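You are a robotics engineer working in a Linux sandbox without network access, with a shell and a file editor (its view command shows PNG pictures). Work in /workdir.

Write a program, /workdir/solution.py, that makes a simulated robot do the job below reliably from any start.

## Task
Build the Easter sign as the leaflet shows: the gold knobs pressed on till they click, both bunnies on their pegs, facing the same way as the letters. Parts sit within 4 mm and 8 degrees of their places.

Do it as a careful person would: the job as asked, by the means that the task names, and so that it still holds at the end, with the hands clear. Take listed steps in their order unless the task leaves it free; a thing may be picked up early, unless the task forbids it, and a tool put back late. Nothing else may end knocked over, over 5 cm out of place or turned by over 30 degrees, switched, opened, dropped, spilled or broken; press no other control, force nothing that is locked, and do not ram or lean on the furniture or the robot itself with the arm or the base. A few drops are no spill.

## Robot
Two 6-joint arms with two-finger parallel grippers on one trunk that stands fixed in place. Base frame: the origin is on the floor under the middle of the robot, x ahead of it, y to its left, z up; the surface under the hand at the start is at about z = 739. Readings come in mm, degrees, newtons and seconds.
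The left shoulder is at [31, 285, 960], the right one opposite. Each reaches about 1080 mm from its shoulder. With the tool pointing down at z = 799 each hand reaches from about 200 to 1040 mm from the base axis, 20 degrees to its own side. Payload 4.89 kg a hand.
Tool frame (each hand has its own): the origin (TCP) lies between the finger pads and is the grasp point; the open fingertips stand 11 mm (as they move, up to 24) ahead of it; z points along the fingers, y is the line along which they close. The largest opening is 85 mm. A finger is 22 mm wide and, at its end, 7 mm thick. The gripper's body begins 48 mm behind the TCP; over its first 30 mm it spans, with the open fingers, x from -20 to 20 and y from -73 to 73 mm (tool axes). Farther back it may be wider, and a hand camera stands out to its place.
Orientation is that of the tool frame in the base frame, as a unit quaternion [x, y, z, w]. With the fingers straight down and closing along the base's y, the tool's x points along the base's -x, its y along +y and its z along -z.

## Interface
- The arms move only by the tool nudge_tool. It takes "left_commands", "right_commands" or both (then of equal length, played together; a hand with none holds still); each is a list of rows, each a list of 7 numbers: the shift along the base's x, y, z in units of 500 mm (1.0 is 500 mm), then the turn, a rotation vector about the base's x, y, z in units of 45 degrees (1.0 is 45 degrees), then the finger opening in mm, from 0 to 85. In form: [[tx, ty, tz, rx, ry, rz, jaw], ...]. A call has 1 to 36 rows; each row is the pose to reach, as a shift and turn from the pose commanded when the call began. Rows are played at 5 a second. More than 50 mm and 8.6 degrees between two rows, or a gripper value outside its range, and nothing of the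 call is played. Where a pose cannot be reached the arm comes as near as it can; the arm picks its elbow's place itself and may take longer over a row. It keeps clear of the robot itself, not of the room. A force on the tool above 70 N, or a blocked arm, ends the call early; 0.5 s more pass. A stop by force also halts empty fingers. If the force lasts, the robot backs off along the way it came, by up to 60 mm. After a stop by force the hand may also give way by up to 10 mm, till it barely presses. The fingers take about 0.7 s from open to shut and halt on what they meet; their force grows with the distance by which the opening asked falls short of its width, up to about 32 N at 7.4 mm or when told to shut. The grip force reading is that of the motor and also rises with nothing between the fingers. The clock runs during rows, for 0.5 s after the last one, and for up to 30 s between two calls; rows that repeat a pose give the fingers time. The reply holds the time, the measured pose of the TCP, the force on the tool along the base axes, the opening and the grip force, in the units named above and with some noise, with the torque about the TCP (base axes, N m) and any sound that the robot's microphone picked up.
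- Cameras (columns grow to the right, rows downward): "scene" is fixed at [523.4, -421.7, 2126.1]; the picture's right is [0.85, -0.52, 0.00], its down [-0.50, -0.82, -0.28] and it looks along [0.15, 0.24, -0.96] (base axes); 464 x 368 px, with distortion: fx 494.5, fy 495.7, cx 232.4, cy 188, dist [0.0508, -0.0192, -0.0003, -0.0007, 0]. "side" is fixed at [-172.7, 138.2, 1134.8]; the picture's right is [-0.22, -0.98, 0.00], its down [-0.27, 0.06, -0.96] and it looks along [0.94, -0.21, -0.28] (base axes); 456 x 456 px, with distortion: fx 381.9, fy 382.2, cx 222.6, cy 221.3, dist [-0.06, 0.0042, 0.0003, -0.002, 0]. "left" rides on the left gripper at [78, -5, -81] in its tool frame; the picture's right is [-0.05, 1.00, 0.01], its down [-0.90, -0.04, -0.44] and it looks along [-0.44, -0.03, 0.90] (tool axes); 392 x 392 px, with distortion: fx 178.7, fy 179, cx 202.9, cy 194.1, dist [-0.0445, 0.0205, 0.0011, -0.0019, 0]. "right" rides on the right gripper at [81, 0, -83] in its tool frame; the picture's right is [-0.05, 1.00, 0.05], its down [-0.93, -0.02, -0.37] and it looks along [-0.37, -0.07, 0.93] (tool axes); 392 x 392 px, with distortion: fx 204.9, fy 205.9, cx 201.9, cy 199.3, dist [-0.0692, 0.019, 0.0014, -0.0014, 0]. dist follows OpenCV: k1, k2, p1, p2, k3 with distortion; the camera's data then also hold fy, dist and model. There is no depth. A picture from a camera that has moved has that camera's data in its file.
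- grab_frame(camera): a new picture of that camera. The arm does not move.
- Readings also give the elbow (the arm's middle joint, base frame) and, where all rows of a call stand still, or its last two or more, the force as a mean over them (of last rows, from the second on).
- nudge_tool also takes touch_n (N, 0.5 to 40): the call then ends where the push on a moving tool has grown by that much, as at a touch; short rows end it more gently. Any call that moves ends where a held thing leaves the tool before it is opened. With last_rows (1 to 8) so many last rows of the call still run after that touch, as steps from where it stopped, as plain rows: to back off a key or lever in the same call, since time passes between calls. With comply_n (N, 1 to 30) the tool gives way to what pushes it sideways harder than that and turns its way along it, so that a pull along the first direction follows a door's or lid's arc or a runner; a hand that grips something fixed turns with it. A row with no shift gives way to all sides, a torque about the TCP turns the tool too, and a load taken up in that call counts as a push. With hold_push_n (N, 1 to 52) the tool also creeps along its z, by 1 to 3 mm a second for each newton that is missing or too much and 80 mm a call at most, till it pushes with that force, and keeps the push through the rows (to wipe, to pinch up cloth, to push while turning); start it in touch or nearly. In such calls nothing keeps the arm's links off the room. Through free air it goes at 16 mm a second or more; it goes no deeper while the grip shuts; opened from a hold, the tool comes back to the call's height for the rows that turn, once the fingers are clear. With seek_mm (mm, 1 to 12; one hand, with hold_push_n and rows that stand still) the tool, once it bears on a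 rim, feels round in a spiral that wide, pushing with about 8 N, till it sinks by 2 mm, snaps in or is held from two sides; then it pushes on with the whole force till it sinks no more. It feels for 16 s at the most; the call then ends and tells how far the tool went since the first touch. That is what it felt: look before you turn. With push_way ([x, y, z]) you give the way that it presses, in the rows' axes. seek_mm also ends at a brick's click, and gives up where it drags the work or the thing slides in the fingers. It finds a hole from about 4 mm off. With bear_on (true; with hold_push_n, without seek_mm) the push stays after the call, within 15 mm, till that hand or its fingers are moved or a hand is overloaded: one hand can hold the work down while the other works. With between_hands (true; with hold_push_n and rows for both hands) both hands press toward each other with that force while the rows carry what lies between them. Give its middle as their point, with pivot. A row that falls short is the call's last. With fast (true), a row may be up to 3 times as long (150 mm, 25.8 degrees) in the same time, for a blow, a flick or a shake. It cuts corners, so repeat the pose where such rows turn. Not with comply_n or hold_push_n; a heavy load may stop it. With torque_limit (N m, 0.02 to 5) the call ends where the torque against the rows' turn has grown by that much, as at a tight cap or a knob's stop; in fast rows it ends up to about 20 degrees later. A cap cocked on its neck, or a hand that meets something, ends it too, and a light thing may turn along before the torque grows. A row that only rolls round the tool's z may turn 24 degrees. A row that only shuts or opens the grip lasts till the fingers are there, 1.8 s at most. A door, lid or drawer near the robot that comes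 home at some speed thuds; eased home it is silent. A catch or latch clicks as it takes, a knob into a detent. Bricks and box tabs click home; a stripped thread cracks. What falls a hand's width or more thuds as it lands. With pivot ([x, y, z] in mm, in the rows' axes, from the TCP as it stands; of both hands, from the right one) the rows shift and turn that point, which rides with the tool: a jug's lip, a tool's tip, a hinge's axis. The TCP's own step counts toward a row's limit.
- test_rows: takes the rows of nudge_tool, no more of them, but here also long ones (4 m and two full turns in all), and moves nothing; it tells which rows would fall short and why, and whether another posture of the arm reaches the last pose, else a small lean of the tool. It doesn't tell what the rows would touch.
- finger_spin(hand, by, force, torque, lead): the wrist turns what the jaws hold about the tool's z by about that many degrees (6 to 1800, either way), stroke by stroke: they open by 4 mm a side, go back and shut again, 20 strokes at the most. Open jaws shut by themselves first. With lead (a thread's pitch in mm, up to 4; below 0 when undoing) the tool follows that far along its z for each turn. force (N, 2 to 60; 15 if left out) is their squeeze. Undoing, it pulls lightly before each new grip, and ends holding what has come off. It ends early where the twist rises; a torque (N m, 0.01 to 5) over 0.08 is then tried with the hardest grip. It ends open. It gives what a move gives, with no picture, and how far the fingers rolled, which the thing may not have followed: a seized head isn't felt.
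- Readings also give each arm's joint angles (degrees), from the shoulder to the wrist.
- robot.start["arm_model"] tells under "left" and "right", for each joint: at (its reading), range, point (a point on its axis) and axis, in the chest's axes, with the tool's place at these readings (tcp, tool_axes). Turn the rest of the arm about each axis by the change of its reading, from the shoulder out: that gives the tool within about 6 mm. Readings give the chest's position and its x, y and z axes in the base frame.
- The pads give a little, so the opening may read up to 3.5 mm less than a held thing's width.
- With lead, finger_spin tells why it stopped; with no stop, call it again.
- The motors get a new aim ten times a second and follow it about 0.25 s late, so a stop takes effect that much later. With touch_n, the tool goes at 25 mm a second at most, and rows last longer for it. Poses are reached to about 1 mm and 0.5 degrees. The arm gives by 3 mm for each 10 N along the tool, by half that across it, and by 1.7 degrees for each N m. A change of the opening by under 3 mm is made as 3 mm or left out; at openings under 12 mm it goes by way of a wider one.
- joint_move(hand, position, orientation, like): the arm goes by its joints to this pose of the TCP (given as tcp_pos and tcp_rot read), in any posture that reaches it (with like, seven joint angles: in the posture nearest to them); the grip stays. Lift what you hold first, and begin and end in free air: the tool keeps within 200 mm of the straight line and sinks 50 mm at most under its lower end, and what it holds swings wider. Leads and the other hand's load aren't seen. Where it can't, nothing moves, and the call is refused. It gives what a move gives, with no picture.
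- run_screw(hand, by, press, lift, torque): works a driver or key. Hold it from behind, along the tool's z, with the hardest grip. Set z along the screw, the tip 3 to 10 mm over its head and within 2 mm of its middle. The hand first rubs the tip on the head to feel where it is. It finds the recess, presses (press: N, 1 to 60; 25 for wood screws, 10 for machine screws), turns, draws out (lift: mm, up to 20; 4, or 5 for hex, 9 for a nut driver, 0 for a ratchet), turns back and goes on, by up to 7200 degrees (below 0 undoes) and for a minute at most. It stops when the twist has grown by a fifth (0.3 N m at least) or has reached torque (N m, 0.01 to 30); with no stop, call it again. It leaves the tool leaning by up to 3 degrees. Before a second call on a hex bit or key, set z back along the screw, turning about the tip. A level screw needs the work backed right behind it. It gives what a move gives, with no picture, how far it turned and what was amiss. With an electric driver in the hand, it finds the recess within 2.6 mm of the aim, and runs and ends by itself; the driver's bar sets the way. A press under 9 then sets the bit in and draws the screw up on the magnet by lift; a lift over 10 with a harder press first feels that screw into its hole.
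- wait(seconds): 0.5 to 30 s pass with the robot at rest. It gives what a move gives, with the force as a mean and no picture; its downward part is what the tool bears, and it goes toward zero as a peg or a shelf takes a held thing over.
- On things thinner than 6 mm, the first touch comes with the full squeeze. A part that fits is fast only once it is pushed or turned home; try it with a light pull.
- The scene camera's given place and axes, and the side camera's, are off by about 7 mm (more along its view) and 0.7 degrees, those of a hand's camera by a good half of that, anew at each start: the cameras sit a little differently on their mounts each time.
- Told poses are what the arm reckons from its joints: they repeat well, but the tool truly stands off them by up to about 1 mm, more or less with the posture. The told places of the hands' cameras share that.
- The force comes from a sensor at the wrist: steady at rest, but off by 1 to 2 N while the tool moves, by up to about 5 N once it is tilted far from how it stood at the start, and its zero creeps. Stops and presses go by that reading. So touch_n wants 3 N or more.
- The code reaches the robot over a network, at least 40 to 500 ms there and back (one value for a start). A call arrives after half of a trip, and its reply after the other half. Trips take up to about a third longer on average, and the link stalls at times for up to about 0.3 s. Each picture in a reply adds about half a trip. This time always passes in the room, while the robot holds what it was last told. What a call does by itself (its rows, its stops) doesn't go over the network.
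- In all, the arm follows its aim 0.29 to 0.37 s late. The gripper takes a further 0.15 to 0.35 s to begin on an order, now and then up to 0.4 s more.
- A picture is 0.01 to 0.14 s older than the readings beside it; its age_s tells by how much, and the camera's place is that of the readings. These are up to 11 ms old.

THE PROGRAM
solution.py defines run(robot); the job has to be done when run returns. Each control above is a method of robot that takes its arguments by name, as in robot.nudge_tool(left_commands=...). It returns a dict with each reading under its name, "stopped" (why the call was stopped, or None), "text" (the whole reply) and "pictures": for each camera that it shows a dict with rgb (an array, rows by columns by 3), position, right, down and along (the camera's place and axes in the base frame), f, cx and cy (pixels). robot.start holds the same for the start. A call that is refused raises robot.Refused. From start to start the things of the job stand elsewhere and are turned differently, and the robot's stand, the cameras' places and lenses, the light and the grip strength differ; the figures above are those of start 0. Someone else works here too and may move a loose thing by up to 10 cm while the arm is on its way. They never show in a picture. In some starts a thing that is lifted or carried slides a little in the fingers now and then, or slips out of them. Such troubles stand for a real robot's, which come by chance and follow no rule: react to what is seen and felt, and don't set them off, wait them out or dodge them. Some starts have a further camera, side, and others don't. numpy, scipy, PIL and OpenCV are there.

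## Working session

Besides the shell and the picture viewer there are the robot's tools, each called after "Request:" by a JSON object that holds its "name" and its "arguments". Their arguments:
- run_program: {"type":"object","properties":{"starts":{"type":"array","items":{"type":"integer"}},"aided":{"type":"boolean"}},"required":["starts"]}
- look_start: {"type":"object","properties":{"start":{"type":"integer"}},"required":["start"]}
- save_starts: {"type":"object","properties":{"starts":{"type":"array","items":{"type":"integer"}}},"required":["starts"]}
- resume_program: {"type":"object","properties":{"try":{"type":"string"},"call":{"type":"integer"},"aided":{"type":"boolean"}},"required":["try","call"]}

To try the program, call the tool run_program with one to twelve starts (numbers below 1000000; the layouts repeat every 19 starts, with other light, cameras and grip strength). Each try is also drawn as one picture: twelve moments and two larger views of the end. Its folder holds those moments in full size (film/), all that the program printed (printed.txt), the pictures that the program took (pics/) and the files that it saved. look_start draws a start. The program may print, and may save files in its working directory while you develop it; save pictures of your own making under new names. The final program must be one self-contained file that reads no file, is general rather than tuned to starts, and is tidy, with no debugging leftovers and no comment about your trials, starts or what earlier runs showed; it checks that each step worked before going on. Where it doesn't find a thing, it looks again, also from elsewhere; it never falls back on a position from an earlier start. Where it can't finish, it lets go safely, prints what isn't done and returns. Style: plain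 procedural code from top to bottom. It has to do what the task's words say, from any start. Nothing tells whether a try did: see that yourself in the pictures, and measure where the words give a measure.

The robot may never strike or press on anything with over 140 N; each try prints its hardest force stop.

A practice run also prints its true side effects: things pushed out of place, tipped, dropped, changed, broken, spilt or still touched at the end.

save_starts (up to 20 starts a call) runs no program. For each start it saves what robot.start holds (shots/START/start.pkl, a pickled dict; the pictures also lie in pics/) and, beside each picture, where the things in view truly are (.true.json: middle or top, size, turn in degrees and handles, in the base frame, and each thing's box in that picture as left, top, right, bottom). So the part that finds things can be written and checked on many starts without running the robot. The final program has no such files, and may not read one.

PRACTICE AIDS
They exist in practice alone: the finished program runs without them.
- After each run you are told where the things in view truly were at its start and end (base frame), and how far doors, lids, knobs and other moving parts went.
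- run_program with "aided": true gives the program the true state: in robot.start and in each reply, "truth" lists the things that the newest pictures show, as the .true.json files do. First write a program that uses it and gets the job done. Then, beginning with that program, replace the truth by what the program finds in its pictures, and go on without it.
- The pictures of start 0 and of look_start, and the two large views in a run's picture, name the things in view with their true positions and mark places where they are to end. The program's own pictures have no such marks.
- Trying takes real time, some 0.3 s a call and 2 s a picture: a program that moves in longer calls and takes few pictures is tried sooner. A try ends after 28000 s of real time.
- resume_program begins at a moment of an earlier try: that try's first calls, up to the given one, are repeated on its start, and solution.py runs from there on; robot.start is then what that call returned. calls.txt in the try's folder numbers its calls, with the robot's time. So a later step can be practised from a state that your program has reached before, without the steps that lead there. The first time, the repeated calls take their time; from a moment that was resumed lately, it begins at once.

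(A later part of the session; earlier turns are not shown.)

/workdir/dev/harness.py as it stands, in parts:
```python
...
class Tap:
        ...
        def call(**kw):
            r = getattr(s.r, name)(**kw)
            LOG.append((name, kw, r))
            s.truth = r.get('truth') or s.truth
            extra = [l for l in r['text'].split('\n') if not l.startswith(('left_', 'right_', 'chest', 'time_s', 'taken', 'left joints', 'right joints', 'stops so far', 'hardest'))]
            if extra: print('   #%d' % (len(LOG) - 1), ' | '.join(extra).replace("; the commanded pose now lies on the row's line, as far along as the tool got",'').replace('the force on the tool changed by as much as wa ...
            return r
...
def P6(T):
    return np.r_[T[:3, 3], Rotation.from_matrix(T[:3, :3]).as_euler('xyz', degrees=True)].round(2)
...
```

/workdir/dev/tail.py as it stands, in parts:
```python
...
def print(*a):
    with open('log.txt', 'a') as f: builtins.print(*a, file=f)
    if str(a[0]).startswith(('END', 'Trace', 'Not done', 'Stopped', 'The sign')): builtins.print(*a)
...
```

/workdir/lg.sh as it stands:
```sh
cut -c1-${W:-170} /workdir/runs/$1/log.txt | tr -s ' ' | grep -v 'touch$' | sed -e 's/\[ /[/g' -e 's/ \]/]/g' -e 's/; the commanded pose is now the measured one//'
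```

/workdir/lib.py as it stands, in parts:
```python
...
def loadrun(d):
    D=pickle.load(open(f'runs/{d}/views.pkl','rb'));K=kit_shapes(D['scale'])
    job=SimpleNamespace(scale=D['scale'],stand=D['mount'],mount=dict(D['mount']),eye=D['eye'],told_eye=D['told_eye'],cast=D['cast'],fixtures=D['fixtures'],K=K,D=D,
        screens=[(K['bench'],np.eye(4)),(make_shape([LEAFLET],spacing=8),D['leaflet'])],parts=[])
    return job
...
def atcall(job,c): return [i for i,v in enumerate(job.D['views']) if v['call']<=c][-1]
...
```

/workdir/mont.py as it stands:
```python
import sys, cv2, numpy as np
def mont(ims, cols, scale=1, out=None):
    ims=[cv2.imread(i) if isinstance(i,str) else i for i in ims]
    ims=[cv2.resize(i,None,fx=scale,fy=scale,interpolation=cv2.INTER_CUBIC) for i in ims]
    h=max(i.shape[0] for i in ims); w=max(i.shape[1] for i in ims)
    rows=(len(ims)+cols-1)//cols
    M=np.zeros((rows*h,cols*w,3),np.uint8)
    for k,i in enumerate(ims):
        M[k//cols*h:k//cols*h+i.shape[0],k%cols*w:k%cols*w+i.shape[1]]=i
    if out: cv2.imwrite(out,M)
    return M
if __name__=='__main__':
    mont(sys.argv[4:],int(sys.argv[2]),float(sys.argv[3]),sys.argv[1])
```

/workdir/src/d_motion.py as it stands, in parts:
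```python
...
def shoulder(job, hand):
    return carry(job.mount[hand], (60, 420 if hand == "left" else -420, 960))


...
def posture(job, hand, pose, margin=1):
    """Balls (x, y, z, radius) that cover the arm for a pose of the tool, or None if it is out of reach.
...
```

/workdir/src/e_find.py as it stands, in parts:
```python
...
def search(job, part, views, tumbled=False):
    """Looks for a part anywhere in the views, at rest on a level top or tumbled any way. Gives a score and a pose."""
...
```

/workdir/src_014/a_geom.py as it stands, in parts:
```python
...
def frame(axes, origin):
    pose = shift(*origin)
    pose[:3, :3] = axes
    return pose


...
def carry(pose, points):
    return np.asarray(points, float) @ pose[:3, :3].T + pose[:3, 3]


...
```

Request:
{"name": "run_program", "arguments": {"starts": [39,40,43,45,47,48,50,51,52,54,55,56], "aided": true}}

```text
start 39: the simulator could not run this start; take another

start 40: the simulator could not run this start; take another

start 43: the simulator could not run this start; take another

start 45: the program ran to its end; ended at 1396 s after 550 calls; force stops 0; side effects: none; picture: runs/016_start45/film.png
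truly, at the start (base frame, mm): fence post middle [707.0, 357.0, 790.0], turned 95.0 degrees; fence post middle [644.0, 352.0, 790.0], turned -170.0 degrees; fence rail middle [566.0, -15.0, 763.0], turned 101.0 degrees; fence picket middle [721.0, 276.0, 805.0], turned -85.0 degrees; fence picket middle [678.0, 272.0, 805.0], turned -85.0 degrees; fence picket middle [634.0, 268.0, 805.0], turned -85.0 degrees; fence picket middle [590.0, 265.0, 805.0], turned -85.0 degrees; fence picket middle [547.0, 261.0, 805.0], turned -85.0 degrees; pink letter middle [563.0, -304.0, 777.0], turned 10.0 degrees; yellow letter middle [768.0, -321.0, 777.0], turned -84.0 degrees; green letter middle [575.0, -377.0, 777.0], turned -18.0 degrees; blue letter middle [976.0, -323.0, 770.0], turned 121.0 degrees; purple letter middle [845.0, -303.0, 756.0], turned -178.0 degrees; orange letter middle [689.0, -250.0, 777.0], turned 95.0 degrees; black bunny middle [492.0, 357.0, 776.0], turned 127.0 degrees; beige bunny middle [482.0, -161.0, 776.0], turned -159.0 degrees
truly, at the end (base frame, mm): fence post middle [712.0, 140.0, 802.0], turned 95.0 degrees; fence post middle [733.0, -117.0, 802.0], turned -175.0 degrees; fence rail middle [722.0, 11.0, 830.0], turned 95.0 degrees; fence picket middle [718.0, 56.0, 817.0], turned -85.0 degrees; fence picket middle [715.0, 100.0, 817.0], turned -85.0 degrees; fence picket middle [722.0, 11.0, 817.0], turned -85.0 degrees; fence picket middle [726.0, -33.0, 817.0], turned -85.0 degrees; fence picket middle [729.0, -78.0, 817.0], turned -85.0 degrees; pink letter middle [653.0, 108.0, 789.0], turned -85.0 degrees; yellow letter middle [657.0, 67.0, 789.0], turned 95.0 degrees; green letter middle [661.0, 27.0, 789.0], turned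 -85.0 degrees; blue letter middle [663.0, -13.0, 789.0], turned -86.0 degrees; purple letter middle [666.0, -55.0, 789.0], turned -85.0 degrees; orange letter middle [671.0, -96.0, 789.0], turned -85.0 degrees; black bunny middle [657.0, 172.0, 802.0], turned 5.0 degrees; beige bunny middle [684.0, -157.0, 802.0], turned 5.0 degrees
The sign is built.
END calls 551 pics 172 robot time 1396.3 real 2478

start 47: the simulator could not run this start; take another

start 48: the program ran to its end; ended at 22 s after 11 calls; force stops 0; side effects: none; picture: runs/016_start48/film.png
truly, at the start (base frame, mm): fence post middle [891.0, 95.0, 784.0], turned 76.0 degrees; fence post middle [831.0, 110.0, 784.0], turned -105.0 degrees; fence rail middle [652.0, -193.0, 758.0], turned -104.0 degrees; fence picket middle [878.0, 15.0, 799.0], turned -104.0 degrees; fence picket middle [836.0, 25.0, 799.0], turned -104.0 degrees; fence picket middle [795.0, 36.0, 799.0], turned -104.0 degrees; fence picket middle [753.0, 46.0, 799.0], turned -104.0 degrees; fence picket middle [712.0, 57.0, 799.0], turned -104.0 degrees; pink letter middle [547.0, -488.0, 772.0], turned 116.0 degrees; yellow letter middle [653.0, -572.0, 772.0], turned 15.0 degrees; green letter middle [779.0, -605.0, 764.0], turned 32.0 degrees; blue letter middle [811.0, -548.0, 764.0], turned -36.0 degrees; purple letter middle [682.0, -460.0, 772.0], turned -102.0 degrees; orange letter middle [554.0, -539.0, 772.0], turned -110.0 degrees; black bunny middle [609.0, -44.0, 771.0], turned -94.0 degrees; beige bunny middle [559.0, -410.0, 771.0], turned -6.0 degrees
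truly, at the end (base frame, mm): fence post middle [891.0, 95.0, 784.0], turned 76.0 degrees; fence post middle [831.0, 110.0, 784.0], turned -105.0 degrees; fence rail middle [652.0, -193.0, 758.0], turned -104.0 degrees; fence picket middle [878.0, 15.0, 799.0], turned -104.0 degrees; fence picket middle [836.0, 25.0, 799.0], turned -104.0 degrees; fence picket middle [795.0, 36.0, 799.0], turned -104.0 degrees; fence picket middle [753.0, 46.0, 799.0], turned -104.0 degrees; fence picket middle [712.0, 57.0, 799.0], turned -104.0 degrees; pink letter middle [547.0, -488.0, 772.0], turned 116.0 degrees; yellow letter middle [653.0, -572.0, 772.0], turned 15.0 degrees; green letter middle [779.0, -605.0, 764.0], turned 32.0 degrees; blue letter middle [811.0, -548.0, 764.0], turned -36.0 degrees; purple letter middle [682.0, -460.0, 772.0], turned -102.0 degrees; orange letter middle [554.0, -539.0, 772.0], turned -110.0 degrees; black bunny middle [609.0, -44.0, 771.0], turned -94.0 degrees; beige bunny middle [559.0, -410.0, 771.0], turned -6.0 degrees
Stopped: no free way for the left hand
Not done: the whole sign
END calls 12 pics 5 robot time 21.4 real 17

start 50: the program ran to its end; ended at 1432 s after 542 calls; force stops 0; side effects: none; picture: runs/016_start50/film.png
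truly, at the start (base frame, mm): fence post middle [715.0, 424.0, 791.0], turned 6.0 degrees; fence post middle [656.0, 412.0, 791.0], turned 96.0 degrees; fence rail middle [626.0, 69.0, 765.0], turned -79.0 degrees; fence picket middle [738.0, 348.0, 805.0], turned -79.0 degrees; fence picket middle [697.0, 339.0, 805.0], turned -79.0 degrees; fence picket middle [656.0, 331.0, 805.0], turned -79.0 degrees; fence picket middle [615.0, 323.0, 805.0], turned -79.0 degrees; fence picket middle [574.0, 314.0, 805.0], turned -79.0 degrees; pink letter middle [666.0, -261.0, 779.0], turned -141.0 degrees; yellow letter middle [766.0, -153.0, 779.0], turned 102.0 degrees; green letter middle [931.0, -211.0, 772.0], turned 138.0 degrees; blue letter middle [895.0, -138.0, 772.0], turned -56.0 degrees; purple letter middle [648.0, -224.0, 779.0], turned -176.0 degrees; orange letter middle [698.0, -167.0, 779.0], turned -79.0 degrees; black bunny middle [579.0, 478.0, 771.0], turned -132.0 degrees; beige bunny middle [745.0, -333.0, 771.0], turned 81.0 degrees
truly, at the end (base frame, mm): fence post middle [744.0, 218.0, 802.0], turned 11.0 degrees; fence post middle [793.0, -22.0, 802.0], turned 102.0 degrees; fence rail middle [768.0, 98.0, 829.0], turned -79.0 degrees; fence picket middle [760.0, 140.0, 817.0], turned -79.0 degrees; fence picket middle [751.0, 181.0, 817.0], turned -79.0 degrees; fence picket middle [768.0, 98.0, 817.0], turned -79.0 degrees; fence picket middle [776.0, 56.0, 817.0], turned -79.0 degrees; fence picket middle [785.0, 15.0, 817.0], turned -78.0 degrees; pink letter middle [692.0, 182.0, 790.0], turned -79.0 degrees; yellow letter middle [700.0, 144.0, 790.0], turned -78.0 degrees; green letter middle [708.0, 105.0, 790.0], turned -79.0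 degrees; blue letter middle [716.0, 68.0, 790.0], turned 101.0 degrees; purple letter middle [723.0, 30.0, 790.0], turned -79.0 degrees; orange letter middle [731.0, -8.0, 790.0], turned -79.0 degrees; black bunny middle [689.0, 243.0, 802.0], turned 11.0 degrees; beige bunny middle [739.0, -114.0, 787.0], turned -41.0 degrees
Not done: beige bunny
END calls 543 pics 179 robot time 1432.0 real 2524

start 51: the simulator could not run this start; take another

start 52: the simulator could not run this start; take another

start 54: the program ran to its end; ended at 2520 s after 1110 calls; force stops 0; side effects: none; picture: runs/016_start54/film.png
truly, at the start (base frame, mm): fence post middle [642.0, 462.0, 792.0], turned -88.0 degrees; fence post middle [578.0, 454.0, 792.0], turned 1.0 degrees; fence rail middle [500.0, 91.0, 761.0], turned 78.0 degrees; fence picket middle [658.0, 379.0, 807.0], turned -83.0 degrees; fence picket middle [614.0, 374.0, 807.0], turned -83.0 degrees; fence picket middle [570.0, 369.0, 807.0], turned -83.0 degrees; fence picket middle [526.0, 364.0, 807.0], turned -83.0 degrees; fence picket middle [482.0, 359.0, 807.0], turned -83.0 degrees; pink letter middle [520.0, -188.0, 779.0], turned -150.0 degrees; yellow letter middle [653.0, -232.0, 779.0], turned 97.0 degrees; green letter middle [789.0, -198.0, 771.0], turned 27.0 degrees; blue letter middle [538.0, -238.0, 779.0], turned -66.0 degrees; purple letter middle [644.0, -154.0, 779.0], turned 96.0 degrees; orange letter middle [570.0, -162.0, 779.0], turned -83.0 degrees; black bunny middle [444.0, 465.0, 778.0], turned -164.0 degrees; beige bunny middle [415.0, 16.0, 778.0], turned -88.0 degrees
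truly, at the end (base frame, mm): fence post middle [729.0, 246.0, 801.0], turned -84.0 degrees; fence post middle [754.0, -13.0, 801.0], turned 6.0 degrees; fence rail middle [742.0, 116.0, 830.0], turned -84.0 degrees; fence picket middle [738.0, 162.0, 816.0], turned -84.0 degrees; fence picket middle [734.0, 206.0, 816.0], turned -84.0 degrees; fence picket middle [742.0, 117.0, 816.0], turned -84.0 degrees; fence picket middle [747.0, 71.0, 816.0], turned -84.0 degrees; fence picket middle [751.0, 27.0, 816.0], turned -84.0 degrees; pink letter middle [670.0, 213.0, 791.0], turned -84.0 degrees; yellow letter middle [674.0, 172.0, 791.0], turned 95.0 degrees; green letter middle [677.0, 131.0, 791.0], turned -85.0 degrees; blue letter middle [682.0, 90.0, 791.0], turned 95.0 degrees; purple letter middle [686.0, 49.0, 791.0], turned -84.0 degrees; orange letter middle [689.0, 7.0, 791.0], turned -84.0 degrees; black bunny middle [597.0, 273.0, 778.0], turned 6.0 degrees; beige bunny middle [507.0, -74.0, 762.0], turned -152.0 degrees
Not done: black bunny, beige bunny
END calls 1111 pics 400 robot time 2519.5 real 3540

start 55: the simulator could not run this start; take another

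start 56: the program ran to its end; ended at 1470 s after 634 calls; force stops 1, the hardest at 222 N; side effects: none; picture: runs/016_start56/film.png
truly, at the start (base frame, mm): fence post middle [722.0, 433.0, 783.0], turned 104.0 degrees; fence post middle [659.0, 417.0, 783.0], turned 104.0 degrees; fence rail middle [641.0, 65.0, 756.0], turned 107.0 degrees; fence picket middle [749.0, 352.0, 799.0], turned -76.0 degrees; fence picket middle [705.0, 341.0, 799.0], turned -76.0 degrees; fence picket middle [662.0, 331.0, 799.0], turned -76.0 degrees; fence picket middle [618.0, 320.0, 799.0], turned -76.0 degrees; fence picket middle [575.0, 309.0, 799.0], turned -76.0 degrees; pink letter middle [709.0, -260.0, 771.0], turned 84.0 degrees; yellow letter middle [747.0, -280.0, 771.0], turned 104.0 degrees; green letter middle [920.0, -224.0, 771.0], turned -90.0 degrees; blue letter middle [946.0, -118.0, 738.0], turned -60.0 degrees; purple letter middle [665.0, -213.0, 771.0], turned -62.0 degrees; orange letter middle [943.0, -185.0, 763.0], turned -165.0 degrees; black bunny middle [508.0, 192.0, 769.0], turned 15.0 degrees; beige bunny middle [618.0, -51.0, 769.0], turned 118.0 degrees
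truly, at the end (base frame, mm): fence post middle [760.0, 215.0, 795.0], turned 104.0 degrees; fence post middle [822.0, -41.0, 795.0], turned 104.0 degrees; fence rail middle [792.0, 87.0, 825.0], turned 104.0 degrees; fence picket middle [781.0, 131.0, 811.0], turned -76.0 degrees; fence picket middle [770.0, 176.0, 811.0], turned -76.0 degrees; fence picket middle [791.0, 87.0, 811.0], turned -76.0 degrees; fence picket middle [812.0, -2.0, 811.0], turned 104.0 degrees; fence picket middle [802.0, 42.0, 811.0], turned -76.0 degrees; pink letter middle [706.0, 174.0, 783.0], turned -76.0 degrees; yellow letter middle [716.0, 133.0, 783.0], turned -77.0 degrees; green letter middle [726.0, 93.0, 783.0], turned -76.0 degrees; blue letter middle [736.0, 52.0, 783.0], turned -76.0 degrees; purple letter middle [745.0, 11.0, 783.0], turned -76.0 degrees; orange letter middle [755.0, -29.0, 783.0], turned -77.0 degrees; black bunny middle [700.0, 238.0, 795.0], turned 14.0 degrees; beige bunny middle [780.0, -92.0, 795.0], turned 14.0 degrees
The sign is built.
END calls 635 pics 186 robot time 1470.1 real 2654
```

```bash
cd /workdir; ls -d runs/016*; ls runs/016_start39 2>/dev/null; free -m; dmesg 2>/dev/null | tail -5; python3 sm.py 016_start56 016_start48 016_start45 | uniq | head -50
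```

```text
runs/016_start39
runs/016_start40
runs/016_start43
runs/016_start45
runs/016_start47
runs/016_start48
runs/016_start50
runs/016_start51
runs/016_start52
runs/016_start54
runs/016_start55
runs/016_start56
log.txt
pics
printed.txt
solution.py
               total        used        free      shared  buff/cache   available
Mem:            3984         330        3468          13         414        3654
Swap:              0           0           0
== 016_start45
  knob#156 push 52 [-128.21 36.83 85.38 -179.83 0.67 -120.1] [-3.36 -4.57 48.9]
  picket#239 hold 248 [(0.8, [2.1, -0.2, 1.4, -0.0]), (0.79, [0.9, -0.2, -0.0, 0.4])] False
  picket#305 hold 314 [(0.78, [1.8, -0.1, 1.2, -0.0]), (0.77, [1.8, -0.1, -0.1, 0.8])] False
  green#374 bench [0.4 -0.04 0. 0. 0. -0.] 0.7135169046870733
  purple#474 short 0 [0.7 -0.57 13.76 -0.08 -0.21 0.] [-1.79 0.15 -0.2]
  purple#474 short 1 [-0.12 -0.26 -0.01 0.11 0.13 0.2] [-2.51 0. 0.81]
  beige#522 The sign is built.
  beige#522 END calls 551 pics 172 robot time 1396.3 real 2478
== 016_start48
   Stopped: no free way for the left hand
   Not done: the whole sign
   END calls 12 pics 5 robot time 21.4 real 17
== 016_start56
  knob#169 #179 heard: snap | stopped in row 11 (right hand): touch
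  picket#254 short 0 [0.37 -0.02 13.74 -0.09 -0.12 0.07] [-0.54 0.75 -0.3]
  picket#254 hold 266 [(0.51, [-2.9, -0.4, 0.0, -0.0]), (0.49, [0.1, -0.1, -0.0, 0.0])] False
  picket#254 short 1 [1.61 -0.11 13.92 -0.08 -0.42 0.12] [-0.18 0.97 -0.6]
  picket#254 short 2 [-1.2 -0.1 13.93 0.06 -0.6 0.12] [2.84 0.24 -0.5]
  picket#254 short 3 [-1. -0.39 13.76 -0.04 0.64 0.12] [-0.88 0.63 -0.1]
  picket#254 short 4 [-0.28 1.54 13.58 -0. 0.23 0.12] [-0.17 0.14 -0.7]
  picket#254 short 5 [-0.09 0.37 13.68 0.16 0.21 0.12] [-0. 0.41 0.3]
  picket#254 short 6 [-1.57 -0.63 17.84 0.22 -0.62 -0.04] [2.01 0.64 -1.2]
  picket#254 short 7 [1.64 0.31 13.46 -0.04 0.64 0.12] [-1.05 0.77 0.]
  picket#254 short 8 [-0.72 0.27 19.76 0.18 -0.94 -0.04] [1.3 0.71 -0.6]
  picket#254 short 9 [0.71 0.17 24.28 0.16 -1.1 0.12] [-1.17 0.7 -0.6]
  picket#254 #285 heard: pop, pop | stopped in row 11 (left hand): the force on the tool passed its limit at 222 N (the readings are from after
  picket#254 Trouble: the left hand was held up: stopped in row 11 (left hand): the force on the tool passed its limit at 222 N (the readings a
  picket#254 #286 heard: thud, thud
  picket#254 search picket 0.89 [11.89 22.24 3.7 90.39 -2.81 17.14] 296
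  pink#349 short 0 [-0.15 -0.69 13.56 0.08 0.09 0.34] [-0.46 -0.61 1.5]
  pink#349 short 1 [0.21 -0.53 14.12 0.07 0.08 0.32] [-0.05 -0.6 1.7]
  pink#349 short 2 [1.91 0.09 13.92 0.07 0.08 0.32] [-0.09 -0.8 1.5]
  pink#349 short 3 [-1.22 0.33 14.02 0.07 0.08 0.32] [-0.16 -1.09 2.]
  pink#349 short 4 [0.71 -1.45 14.12 0.05 -0.08 0.] [-0.16 -1.09 2.]
  pink#349 short 5 [0.13 1.68 13.62 0.05 -0.08 0.] [-0.04 -1.02 1.8]
  pink#349 short 6 [3.71 0.29 13.62 0.05 -0.08 0.] [0.34 -0.7 1.8]
  pink#349 short 7 [-3.88 -0.05 -0.08 0.05 -0.08 0.] [0.27 -0.58 1.9]
  yellow#387 short 0 [-0. 0.09 14.08 -0.14 -0. 0.17] [-0.07 -0.29 1.5]
  yellow#387 short 1 [-0.13 0.55 14.25 -0.16 0.01 0.19] [0.08 -0.94 1.6]
  yellow#387 short 2 [-1.61 -0.02 14.05 -0.16 0.01 0.19] [-0.55 -1.41 1.8]
  yellow#387 short 3 [0.6 -0.25 13.95 -0.16 0.01 0.19] [-0.14 -0.99 1.9]
  yellow#387 short 4 [1.53 1.48 13.96 -0.16 0.01 -0.38] [0.34 -0.7 1.9]
  yellow#387 short 5 [0.39 -0.62 14.05 -0.07 0.09 -0.38] [-0.14 -0.99 1.4]
  yellow#387 short 6 [-3.78 -0.43 14.06 -0.07 0.09 -0.38] [-0.1 -0.39 1.1]
  yellow#387 short 7 [3.45 -0.3 0.35 -0.16 0.01 -0.38] [-0.1 -0.39 1.3]
  green#425 hold 434 [(0.54, [2.0, 0.1, 1.2, 0.0]), (0.58, [4.9, 0.2, -5.2, 1.1])] False
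  green#425 short 0 [-0.45 0.28 12.37 -0.07 0.1 -0.01] [-0.29 -0.34 2.2]
  green#425 short 1 [0.03 0.07 14.15 -0.06 0.08 0.01] [-0.17 -0.27 1.8]
  green#425 short 2 [2.89 -0.48 1.77 -0.19 -0.31 0.01] [0.13 -0.75 2.2]
```

```bash
cd /workdir && export OMP_NUM_THREADS=1 OPENBLAS_NUM_THREADS=1 && tail -c 300 runs/016_start39/printed.txt; for s in 39 40 43 47 51 52 55; do tail -1 runs/016_start$s/log.txt | cut -c1-60; done; sh lg.sh 016_start56 | grep -A28 '# 254' | cut -c1-220 | grep -v 'short [2-8]'; rm -f v/a.png; cat > pics.py <<'E'
# pics.py RUN call.. : hand pictures at calls
from lib import *
job=loadrun(sys.argv[1]);ims=[]
for c in sys.argv[2:]:
    v=job.D['views'][atcall(job,int(c))];im=np.ascontiguousarray(np.asarray(v['rgb'],np.uint8)[...,::-1]);cv2.putText(im,str(v['call']),(5,20),0,.6,(0,0,255),2);ims.append(im)
mont(ims,3,1,'v/a.png')
E
python3 pics.py 016_start56 263 266 290; grep -E '^ *(28[2-6])\b' runs/016_start56/calls.txt | cut -c1-300
```

```text
   #46 stopped in row 9 (right hand): touch
   search purple E 0.62 [251.03  50.07 -25.18  -2.36  -0.46 
   #46 stopped in row 9 (right hand): touch
   #50 stopped in row 9 (right hand): touch
   #48 stopped in row 8 (right hand): touch
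   #56 stopped in row 9 (right hand): touch
   => [-0.25 -0.31  0.59 -0.   -0.    0.33] True
picket left 25 True [-269.42 -74.89 -24.46 2.49 -0.01 -0.32] # 254
 still picket 1 0.79 [0.3 0.2]
 still picket 1 0.8 [0.2 0.3]
 gap -0.1 [-0.15 0.36 0.18] [0.24 0.33 -0.09 -0.12 -0.19 -0.16]
 hold 263 [(0.71, [-0.2, -0.2, -0.2, -0.0]), (0.71, [-0.3, -0.2, -0.1, 0.1])] False
 short 0 [0.37 -0.02 13.74 -0.09 -0.12 0.07] [-0.54 0.75 -0.3]
 hold 266 [(0.51, [-2.9, -0.4, 0.0, -0.0]), (0.49, [0.1, -0.1, -0.0, 0.0])] False
 short 1 [1.61 -0.11 13.92 -0.08 -0.42 0.12] [-0.18 0.97 -0.6]
 short 9 [0.71 0.17 24.28 0.16 -1.1 0.12] [-1.17 0.7 -0.6]
 #285 heard: pop, pop | stopped in row 11 (left hand): the force on the tool passed its limit at 222 N (the readings are from after the stop); the commanded pose is now
Trouble: the left hand was held up: stopped in row 11 (left hand): the force on the tool passed its limit at 222 N (the readings are from after the stop); the commanded p
 #286 heard: thud, thud
 search picket 0.89 [11.89 22.24 3.7 90.39 -2.81 17.14] 296
 refit picket True 0.84 [0.5 0.5]
picket left 24 True [-269.56 -119.8 -24.29 2.41 -0.05 -0.27] # 302
 still picket 1 0.82 [0.2 0.2]
 still picket 1 0.82 [0.3 0.4]
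 gap -0.1 [-0.29 0.35 0.16] [0.05 0.34 1.05 -0. -0.02 0.08]
 hold 311 [(0.76, [1.0, 0.2, 0.6, -0.0]), (0.76, [0.6, 0.2, 0.1, 0.8])] False
 short 0 [-1.12 0.33 0.04 0.06 0.23 -0.08] [-0.51 0.02 0.3]
 refit picket True 0.6 [1.4 0.5]
 => [0.13 0.25 0.95 0. 0. 0.39] True
282 626.5 s nudge_tool
283 628.0 s nudge_tool
284 629.5 s nudge_tool
285 632.5 s nudge_tool
286 634.0 s nudge_tool
```

View /workdir/v/a.png

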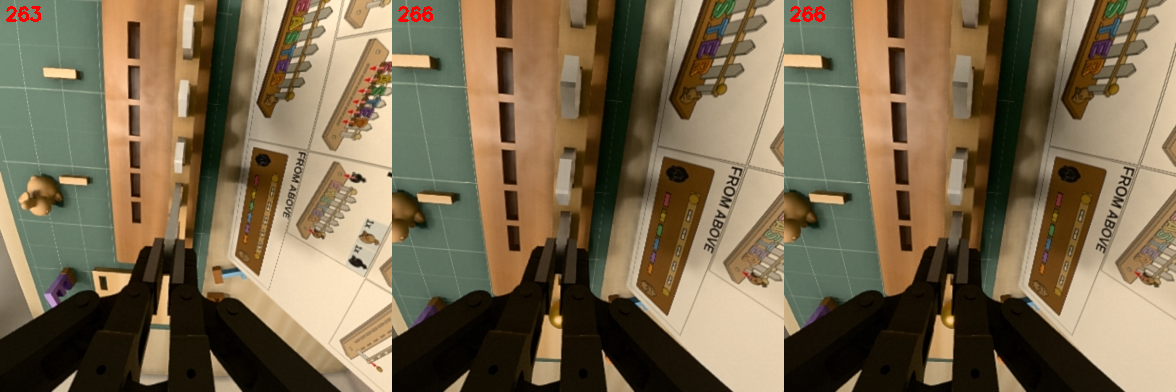

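```bash
cd /workdir && export OMP_NUM_THREADS=1 OPENBLAS_NUM_THREADS=1 && cat >> lib.py <<'E'
def toolat(job,c,h):
    import re,json
    t=job.D['texts'][c][2];g=lambda k:json.loads(re.search(h+'_'+k+r': (.*)',t)[1])
    return job.stand[h]@frame(Rotation.from_quat(g('tcp_rot')).as_matrix(),g('tcp_pos')),g('wrist_force'),g('wrist_torque'),g('finger_gap')
def truthat(job,c,word):
    v=job.D['views'][atcall(job,c)];M=job.stand[v['hand']];yaw=P6(M)[5]
    return [(carry(M,t['centre']).round(1).tolist(),round((t['yaw']+yaw+90)%180-90),t['tilt']) for t in v['truth'] if word in t['name']]
E
cat > t21.py <<'E'
from lib import *
job=loadrun('016_start56');print(job.scale)
for c in (263,266,296):
    print(c,truthat(job,c,'picket'),truthat(job,c,'rail'),truthat(job,c,'post'))
for c in (262,264,265,267,283,284,285,286):
    T,F,M,g=toolat(job,c,'left');print(c,P6(T),F,M,g)
print(job.D['texts'][285][2][-500:])
E
python3 t21.py
```

```text
0.9962632178456581
263 [([-44.9, 35.3, 46.2], 0, 0), ([-92.2, 35.6, 46.3], 0, 0), ([0.4, 35.6, 46.2], 0, 0), ([45.9, 35.7, 117.1], 0, 0), ([-268.8, -121.9, 34.4], 0, 3)] [([0.4, 35.6, 60.2], 0, 0)] [([-131.3, 35.9, 30.3], 0, 0), ([131.4, 36.5, 30.1], 0, 0)]
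266 [([-44.9, 35.3, 46.2], 0, 0), ([-92.2, 35.6, 46.3], 0, 0), ([0.4, 35.6, 46.2], 0, 0), ([45.8, 35.8, 51.1], 0, 0), ([-268.8, -121.9, 34.4], 0, 3)] [([-0.5, 35.8, 60.2], 0, 0)] [([-131.3, 35.9, 30.3], 0, 0), ([131.4, 36.5, 30.1], 0, 0)]
296 [([-48.6, 35.2, 45.9], 0, 0), ([-93.7, 35.9, 45.9], 0, 0), ([-3.3, 35.4, 45.9], 0, 0), ([28.1, -34.1, 3.9], 17, 90), ([-269.3, -121.8, 33.8], 0, 3)] [([-2.1, 36.1, 59.9], 0, 0)] [([-134.0, 35.5, 29.9], 0, 0), ([129.4, 34.8, 29.9], 0, 0)]
262 [  45.6    36.09  180.15 -179.84    0.24 -179.95] [0.2, 0.8, -0.4] [-0.1, 0.04, 0.02] 5.9
264 [  45.77   35.87  108.75 -180.      0.26 -179.95] [0.6, 0.7, -0.3] [-0.08, 0.04, 0.04] 5.9
265 [  45.87   35.84  114.45 -180.      0.26 -179.95] [0.2, 1.0, -0.5] [-0.13, 0.02, 0.01] 5.9
267 [  43.73   35.96  108.95 -179.96    0.59 -179.95] [0.9, 0.4, -0.6] [-0.15, -0.04, 0.0] 5.9
283 [  41.54   35.77  119.25  179.8     1.27 -179.95] [0.4, 1.3, -0.6] [-0.17, 0.06, 0.0] 5.9
284 [  41.98   35.45  125.95  179.57    2.11 -179.95] [-0.1, 1.1, -1.3] [-0.16, -0.02, -0.01] 5.9
285 [  15.65 -124.38  144.08  176.6     3.42  178.98] [-0.3, 0.0, -2.4] [-0.05, -0.03, 0.03] 0.0
286 [  15.42 -123.19  142.48  176.71    3.65  179.14] [-0.3, 0.4, -0.9] [-0.06, -0.04, 0.0] 0.0
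.0
right_joint angles: [-10.9, -31.2, 0.0, 114.1, 83.1, 90.1, -11.2]
right_elbow: [-155.0, -370.9, 1323.1]
left joints allow a turn about the tool's z of: [120.0, -230.0]
chest position: [-0.3, -0.4, 959.9]
chest axes: [[1.0, 0.0, 0.0001], [0.0, 1.0, 0.0004], [-0.0001, -0.0004, 1.0]]
heard: pop, pop
stops so far: 1, the hardest at 222 N
stopped in row 11 (left hand): the force on the tool passed its limit at 222 N (the readings are from after the stop); the commanded pose is now the measured one
```

```bash
cd /workdir && export OMP_NUM_THREADS=1 OPENBLAS_NUM_THREADS=1 && python3 sm.py 016_start50 | uniq | head -24;  python3 sm.py 016_start54 | uniq | grep -v 'short [2-8]' | head -44; cat > t21.py <<'E'
from lib import *
job=loadrun('016_start48')
for c in range(0,12):
    if job.D['texts'][c][0]!='grab_frame': print(c,P6(toolat(job,c,'left')[0]),posture(job,'left',toolat(job,c,'left')[0],0) is not None)
print(shoulder(job,'left'))
E
python3 t21.py
```

```text
== 016_start50
  knob#173 #183 heard: snap | stopped in row 11 (right hand): touch
  picket#192 hold 201 [(0.71, [3.1, 0.2, 1.8, -0.0]), (0.72, [0.5, 0.3, -1.0, 0.2])] False
  picket#192 short 0 [0.43 0.13 70.42 0.01 -0.07 -0.24] [-0.37 0.68 2.2]
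  picket#192 short 1 [-0.82 -0. 0.18 0.05 0.08 -0.26] [-1.33 0.98 1.7]
  orange#428 refit orange R True 0.46 [1. 0.4]
  beige#475 #482 stopped in row 10 (right hand): the held thing left the tool
  beige#475 Trouble: the right hand was held up: stopped in row 10 (right hand): the held thing left the tool; the commanded pose is now the m
  beige#475 search beige bunny 0.62 [221.98 -45.61 -3.83 22.87 -42.88 -65.53] 494
  beige#475 Trouble: no way to grasp the beige bunny
  beige#475 Not done: beige bunny
  beige#475 END calls 543 pics 179 robot time 1432.0 real 2524
== 016_start54
  rail#121 #127 stopped in row 10 (left hand): the held thing left the tool
  rail#121 Trouble: the rail has left the fingers
  rail#121 search rail 0.91 [1.47 -133.83 -17.42 0.12 -3.17 160.42] 137
  knob#176 push 52 [-129.33 37.32 86.04 -179.67 0.38 -90.03] [-2.34 -5.07 48.81]
  picket#231 firm 2.6863778755432577
  beige#477 #488 stopped in row 9 (right hand): the held thing left the tool
  beige#477 hold 491 [(0.16, [-2.6, 0.2, -2.9, 0.0]), (0.19, [0.9, 0.2, -7.6, -0.4])] False
  beige#477 short 0 [0.05 -2.46 35.04 0.01 -0.01 0.36] [-1.62 -3.54 0.29]
  beige#477 short 1 [-0.32 -2.87 35.76 0.21 -0.26 0.02] [0.02 0.1 -2.]
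  beige#477 short 9 [0.18 1.65 40.39 0.51 -0.65 1.64] [-1.35 1.36 -0.2]
  beige#477 hold 513 [(0.18, [-4.7, 0.0, -5.3, 0.0]), (0.15, [-9.1, -0.4, 0.0, -0.2])] False
  beige#477 Trouble: the beige bunny has left the fingers
  beige#477 #518 heard: thud
  beige#477 search beige bunny 0.76 [142.52 -160.39 -6.27 -169.74 -76.15 10.43] 524
  black#546 #552 stopped in row 8 (left hand): the held thing left the tool
  black#546 hold 555 [(0.1, [0.1, 0.1, 0.1, 0.0]), (0.11, [-3.4, 0.2, -1.8, 0.2])] False
  black#546 short 0 [0.45 -1.31 32.45 0.07 0.31 -0.09] [-0.35 -2.07 -1.4]
  black#546 short 1 [0.58 -1.7 29.72 -0.27 0.34 -0.09] [0.18 -2.74 -0.3]
  black#546 short 9 [-0.63 -4. 17.42 -0.26 0.46 0.14] [-0.07 0.31 -0.9]
  black#546 Trouble: the left hand was held up: it fell short
  black#546 refit black bunny True 0.23 [9.6 18.7]
  black#546 search black bunny 0.63 [-89.59 -185.98 -25.77 -0.3 -0.3 3.26] 586
  black#590 short 0 [0.22 0.49 -10.27 0.29 0.03 0.15] [-0.07 0.32 -0.26]
  black#590 bench [0.3 0.4 0. 0. 0. -0.01] 0.567148875854914
  black#590 refit black bunny True 0.36 [5.2 1.3]
  black#590 search black bunny 0.2 [-160.3 -24.34 21.41 0.87 -3.75 -86.11] 622
  black#590 search black bunny 0.14 [-122.32 -22.82 74.01 81.34 24.02 -93.96] 628
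  black#590 search black bunny 0.26 [-155.09 -36.02 8.95 68.71 7.62 -152.44] 661
  black#590 #685 the right forearm leant on something, up to 38 N | stopped in row 7 (right hand): the arm was blocked; the commanded pose is 
  black#590 Trouble: the right hand was held up: stopped in row 7 (right hand): the arm was blocked; the commanded pose is now the measured on
  black#590 #686 the right forearm leant on something, up to 4 N
  black#590 search black bunny 0.22 [-163.98 -10.16 0.88 -71.04 13.93 174.38] 720
  black#590 #744 the right forearm leant on something, up to 19 N | stopped in row 8 (right hand): the arm was blocked; the commanded pose is 
  black#590 Trouble: the right hand was held up: stopped in row 8 (right hand): the arm was blocked; the commanded pose is now the measured on
  black#590 #745 the right forearm leant on something, up to 10 N
  black#590 search black bunny 0.25 [-173.02 -10.99 -3.56 -75.61 6.93 -142.91] 781
  black#590 #805 the right forearm leant on something, up to 20 N | stopped in row 8 (right hand): the arm was blocked; the commanded pose is 
  black#590 Trouble: the right hand was held up: stopped in row 8 (right hand): the arm was blocked; the commanded pose is now the measured on
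  black#590 #806 the right forearm leant on something, up to 8 N
  black#590 search black bunny 0.27 [-165.64 -24.51 -14.24 1.31 0.22 -166.92] 842
  black#590 #868 the right forearm leant on something, up to 45 N | stopped in row 7 (right hand): the arm was blocked; the commanded pose is 
  black#590 Trouble: the right hand was held up: stopped in row 7 (right hand): the arm was blocked; the commanded pose is now the measured on
  black#590 #869 the right forearm leant on something, up to 6 N
0 [-212.75 -264.58  276.76  179.91    0.02  -75.63] True
1 [-212.85 -264.61  276.76  179.91    0.02  -75.63] True
2 [-88.29 -68.38 193.72 179.75   7.61 -90.4 ] True
4 [ -44.03  -43.17  153.62 -179.99    3.88 -165.7 ] True
6 [-194.48  -49.14  139.3   180.     -5.9  -110.61] True
8 [  18.05  -64.21  160.3  -179.93   21.71  -80.88] True
10 [ -72.53  -43.15  153.86 -179.9     3.87  -15.72] True
[-446.44 -838.82  192.59]
```

```bash
cd /workdir && export OMP_NUM_THREADS=1 OPENBLAS_NUM_THREADS=1 && rm -f v/a.png && cat > t21.py <<'E'
from lib import *
import re
for d,h,cs,w in (('016_start54','right',range(485,491),'beige'),('016_start54','left',range(550,555),'black'),('016_start54','left',range(595,601),'black'),('016_start50','right',range(479,484),'beige')):
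    job=loadrun(d);print(d,job.scale,truthat(job,cs[0],w),truthat(job,cs[-1]+1,w))
    for c in cs:
        if job.D['texts'][c][0]!='grab_frame':
            T,F,M,g=toolat(job,c,h);t=job.D['texts'][c][2];print('  ',c,re.search('time_s: (.*)',t)[1],P6(T).round(),F,g,re.search(h+'_gripper_force: (.*)',t)[1])
E
python3 t21.py; python3 pics.py 016_start54 485 491 555 594 599 606
```

```text
016_start54 0.9854550693535218 [([66.0, -228.3, 4.6], -5, 0)] [([169.0, -17.8, 26.5], 88, 9)]
   485 1128.7 [  64. -229.    2. -180.   -0.  180.] [1.0, -0.3, -0.9] 55.1 0.1
   487 1131.0 [  64. -229.    2. -180.   -0.  179.] [0.9, 0.0, -1.3] 34.7 28.4
   488 1133.4 [  65. -229.   41. -180.   -0.  179.] [0.4, 0.2, -1.9] 16.3 27.9
   489 1137.4 [ 167.  -19.   62. -180.   -1.  -85.] [-7.9, 0.1, 4.8] 16.3 28.0
   490 1138.8 [ 168.  -20.   62. -180.   -1.  -84.] [-3.9, 2.3, 1.2] 16.3 27.7
016_start54 0.9854550693535218 [([-177.5, -197.3, 4.2], 54, 0)] [([-167.2, -13.3, 28.0], 89, 4)]
   551 1273.6 [-178. -197.    1.  180.    0.   58.] [-0.1, 0.1, 0.7] 35.4 27.8
   552 1276.0 [-178. -198.   39.  180.    0.   58.] [-0.4, 0.2, -1.0] 16.3 28.0
   553 1281.3 [-167.  -20.   61.  180.   -0.  -85.] [-4.9, 0.1, 0.4] 16.0 27.8
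   554 1282.6 [-167.  -19.   60.  180.   -0.  -85.] [-2.0, 0.0, -1.5] 16.0 28.1
016_start54 0.9854550693535218 [([-89.2, -191.5, 4.2], 88, 0)] [([-166.7, -17.4, 50.0], -89, 0)]
   595 1364.1 [ -90. -190.   -1. -180.    0.  -88.] [0.2, 0.2, 0.3] 35.4 28.0
   596 1367.2 [ -89. -191.   39. -180.   -0.  -87.] [0.2, -0.1, -1.0] 35.4 27.5
   597 1370.7 [-167.  -16.   59. -180.    0.  -85.] [0.5, -0.3, -1.0] 35.4 28.0
   598 1372.8 [-167.  -16.   45. -180.    0.  -85.] [0.3, 0.3, -0.5] 34.7 27.3
   600 1377.8 [-167.  -17.   15. -180.    0.  -85.] [0.4, 0.3, 0.0] 34.7 27.6
016_start50 0.9268973889859473 [([418.3, -74.5, -2.6], -21, 0)] [([418.3, -74.5, -2.6], -21, 0)]
   480 1210.7 [419. -75.  -5. 180.   0. -16.] [-1.0, -0.5, 0.6] 32.7 32.6
   481 1213.9 [418. -76.  35. 180.   0. -16.] [-0.4, -0.8, -1.0] 32.7 32.9
   482 1217.0 [ 172.  -19.   57. -180.   -0.  -81.] [-0.1, -1.2, -0.2] 0.0 23.8
   483 1221.5 [172. -19.  57. 180.   0. -81.] [-0.1, -1.2, -0.6] 0.0 23.1
```

View /workdir/v/a.png

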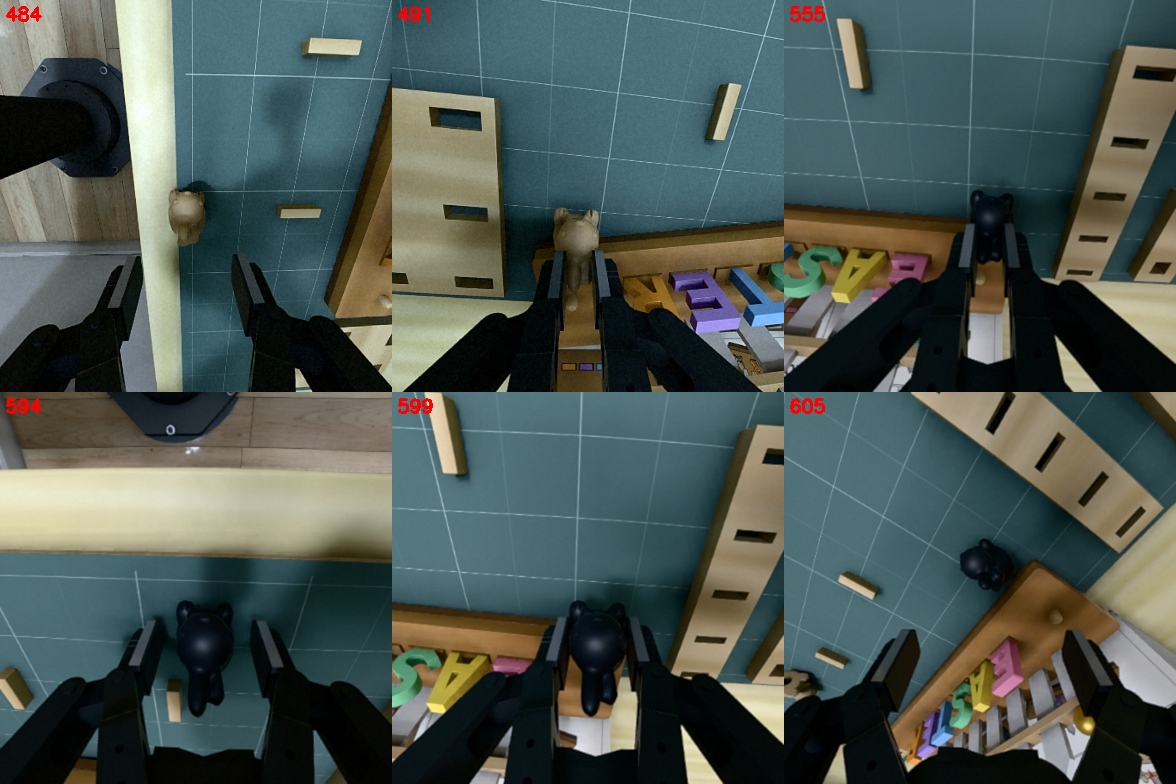

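```bash
cd /workdir && export OMP_NUM_THREADS=1 OPENBLAS_NUM_THREADS=1 && rm -f v/a.png && cat > t21.py <<'E'
from lib import *
job=loadrun('016_start54');last=None
for v in job.D['views']:
    t=truthat(job,v['call'],'rail')
    if t and (last is None or np.abs(np.subtract(t[0][0],last)).max()>2): last=t[0][0];print(v['call'],t)
for c in range(598,616):
    if job.D['texts'][c][0]!='grab_frame':
        T,F,M,g=toolat(job,c,'left');print('  ',c,P6(T).round(),F,g)
    else: print('  ',c,truthat(job,c,'black'))
print(P6(job.D['leaflet']))
for c in (684,685): print(P6(toolat(job,c,'right')[0]),[l for l in job.D['texts'][c][2].split('\n') if 'right_joint' in l or 'right_elbow' in l])
E
python3 t21.py; python3 pics.py 016_start54 607 610 612 616 619 622
```

```text
3 [([1.9, -134.6, -12.9], -19, 3)]
154 [([-0.6, 34.9, 84.0], 0, 1)]
160 [([-0.4, 35.8, 59.0], 0, 0)]
491 [([-6.1, 69.0, 58.4], 10, 1)]
555 [([4.6, 105.7, 56.0], -1, 2)]
583 [([5.0, 108.7, 56.0], -1, 2)]
   598 [-167.  -16.   45. -180.    0.  -85.] [0.3, 0.3, -0.5] 34.7
   599 [([-166.7, -17.4, 50.0], -89, 0)]
   600 [-167.  -17.   15. -180.    0.  -85.] [0.4, 0.3, 0.0] 34.7
   601 [-167.  -17.   15. -180.    0.  -85.] [0.2, 0.1, 0.3] 46.9
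   602 [-167.  -18.   75. -180.    0.  -85.] [0.2, 0.1, 0.0] 46.9
   603 [-157.   -9.   87. -180.   -0. -145.] [0.5, 0.1, -0.1] 46.9
   604 [-157.   -9.   87. -180.   -0. -145.] [0.4, 0.2, -0.2] 85.3
   605 [([-167.7, -17.3, 4.0], 89, 0)]
   606 [-169.  -14.  107. -180.    0.  -35.] [0.2, 0.0, -0.3] 85.3
   607 [([-167.7, -17.3, 4.0], 89, 0)]
   608 [-140.  -13.  218.  180.    0. -120.] [0.3, -0.1, -0.4] 85.3
   609 [([-167.7, -17.3, 4.0], 89, 0)]
   610 [-160.  -13.  217.  180.    0.  -60.] [0.4, -0.3, -0.1] 85.3
   611 [([-167.7, -17.3, 4.0], 89, 0)]
   612 [-263. -255.  356.  180.    0.  -97.] [0.7, 0.0, -0.4] 85.3
   613 [-263. -255.  356. -180.    0.  -97.] [0.9, 0.0, -0.3] 85.3
   614 [([-168.2, -17.8, 4.4], 89, 0)]
   615 [-263. -255.  356.  180.    0.  -97.] [0.1, 0.1, -0.5] 85.3
[ 14.94 131.59 -29.01   0.     0.     1.84]Traceback (most recent call last):
  File "/workdir/t21.py", line 11, in <module>
    for c in (684,685): print(P6(toolat(job,c,'right')[0]),[l for l in job.D['texts'][c][2].split('\n') if 'right_joint' in l or 'right_elbow' in l])
                                 ~~~~~~^^^^^^^^^^^^^^^
  File "/workdir/lib.py", line 43, in toolat
    return job.stand[h]@frame(Rotation.from_quat(g('tcp_rot')).as_matrix(),g('tcp_pos')),g('wrist_force'),g('wrist_torque'),g('finger_gap')
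                                                 ~^^^^^^^^^^^
  File "/workdir/lib.py", line 42, in <lambda>
    t=job.D['texts'][c][2];g=lambda k:json.loads(re.search(h+'_'+k+r': (.*)',t)[1])
                                                 ~~~~~~~~~~~~~~~~~~~~~~~~~~~~~~^^^
TypeError: 'NoneType' object is not subscriptable
```

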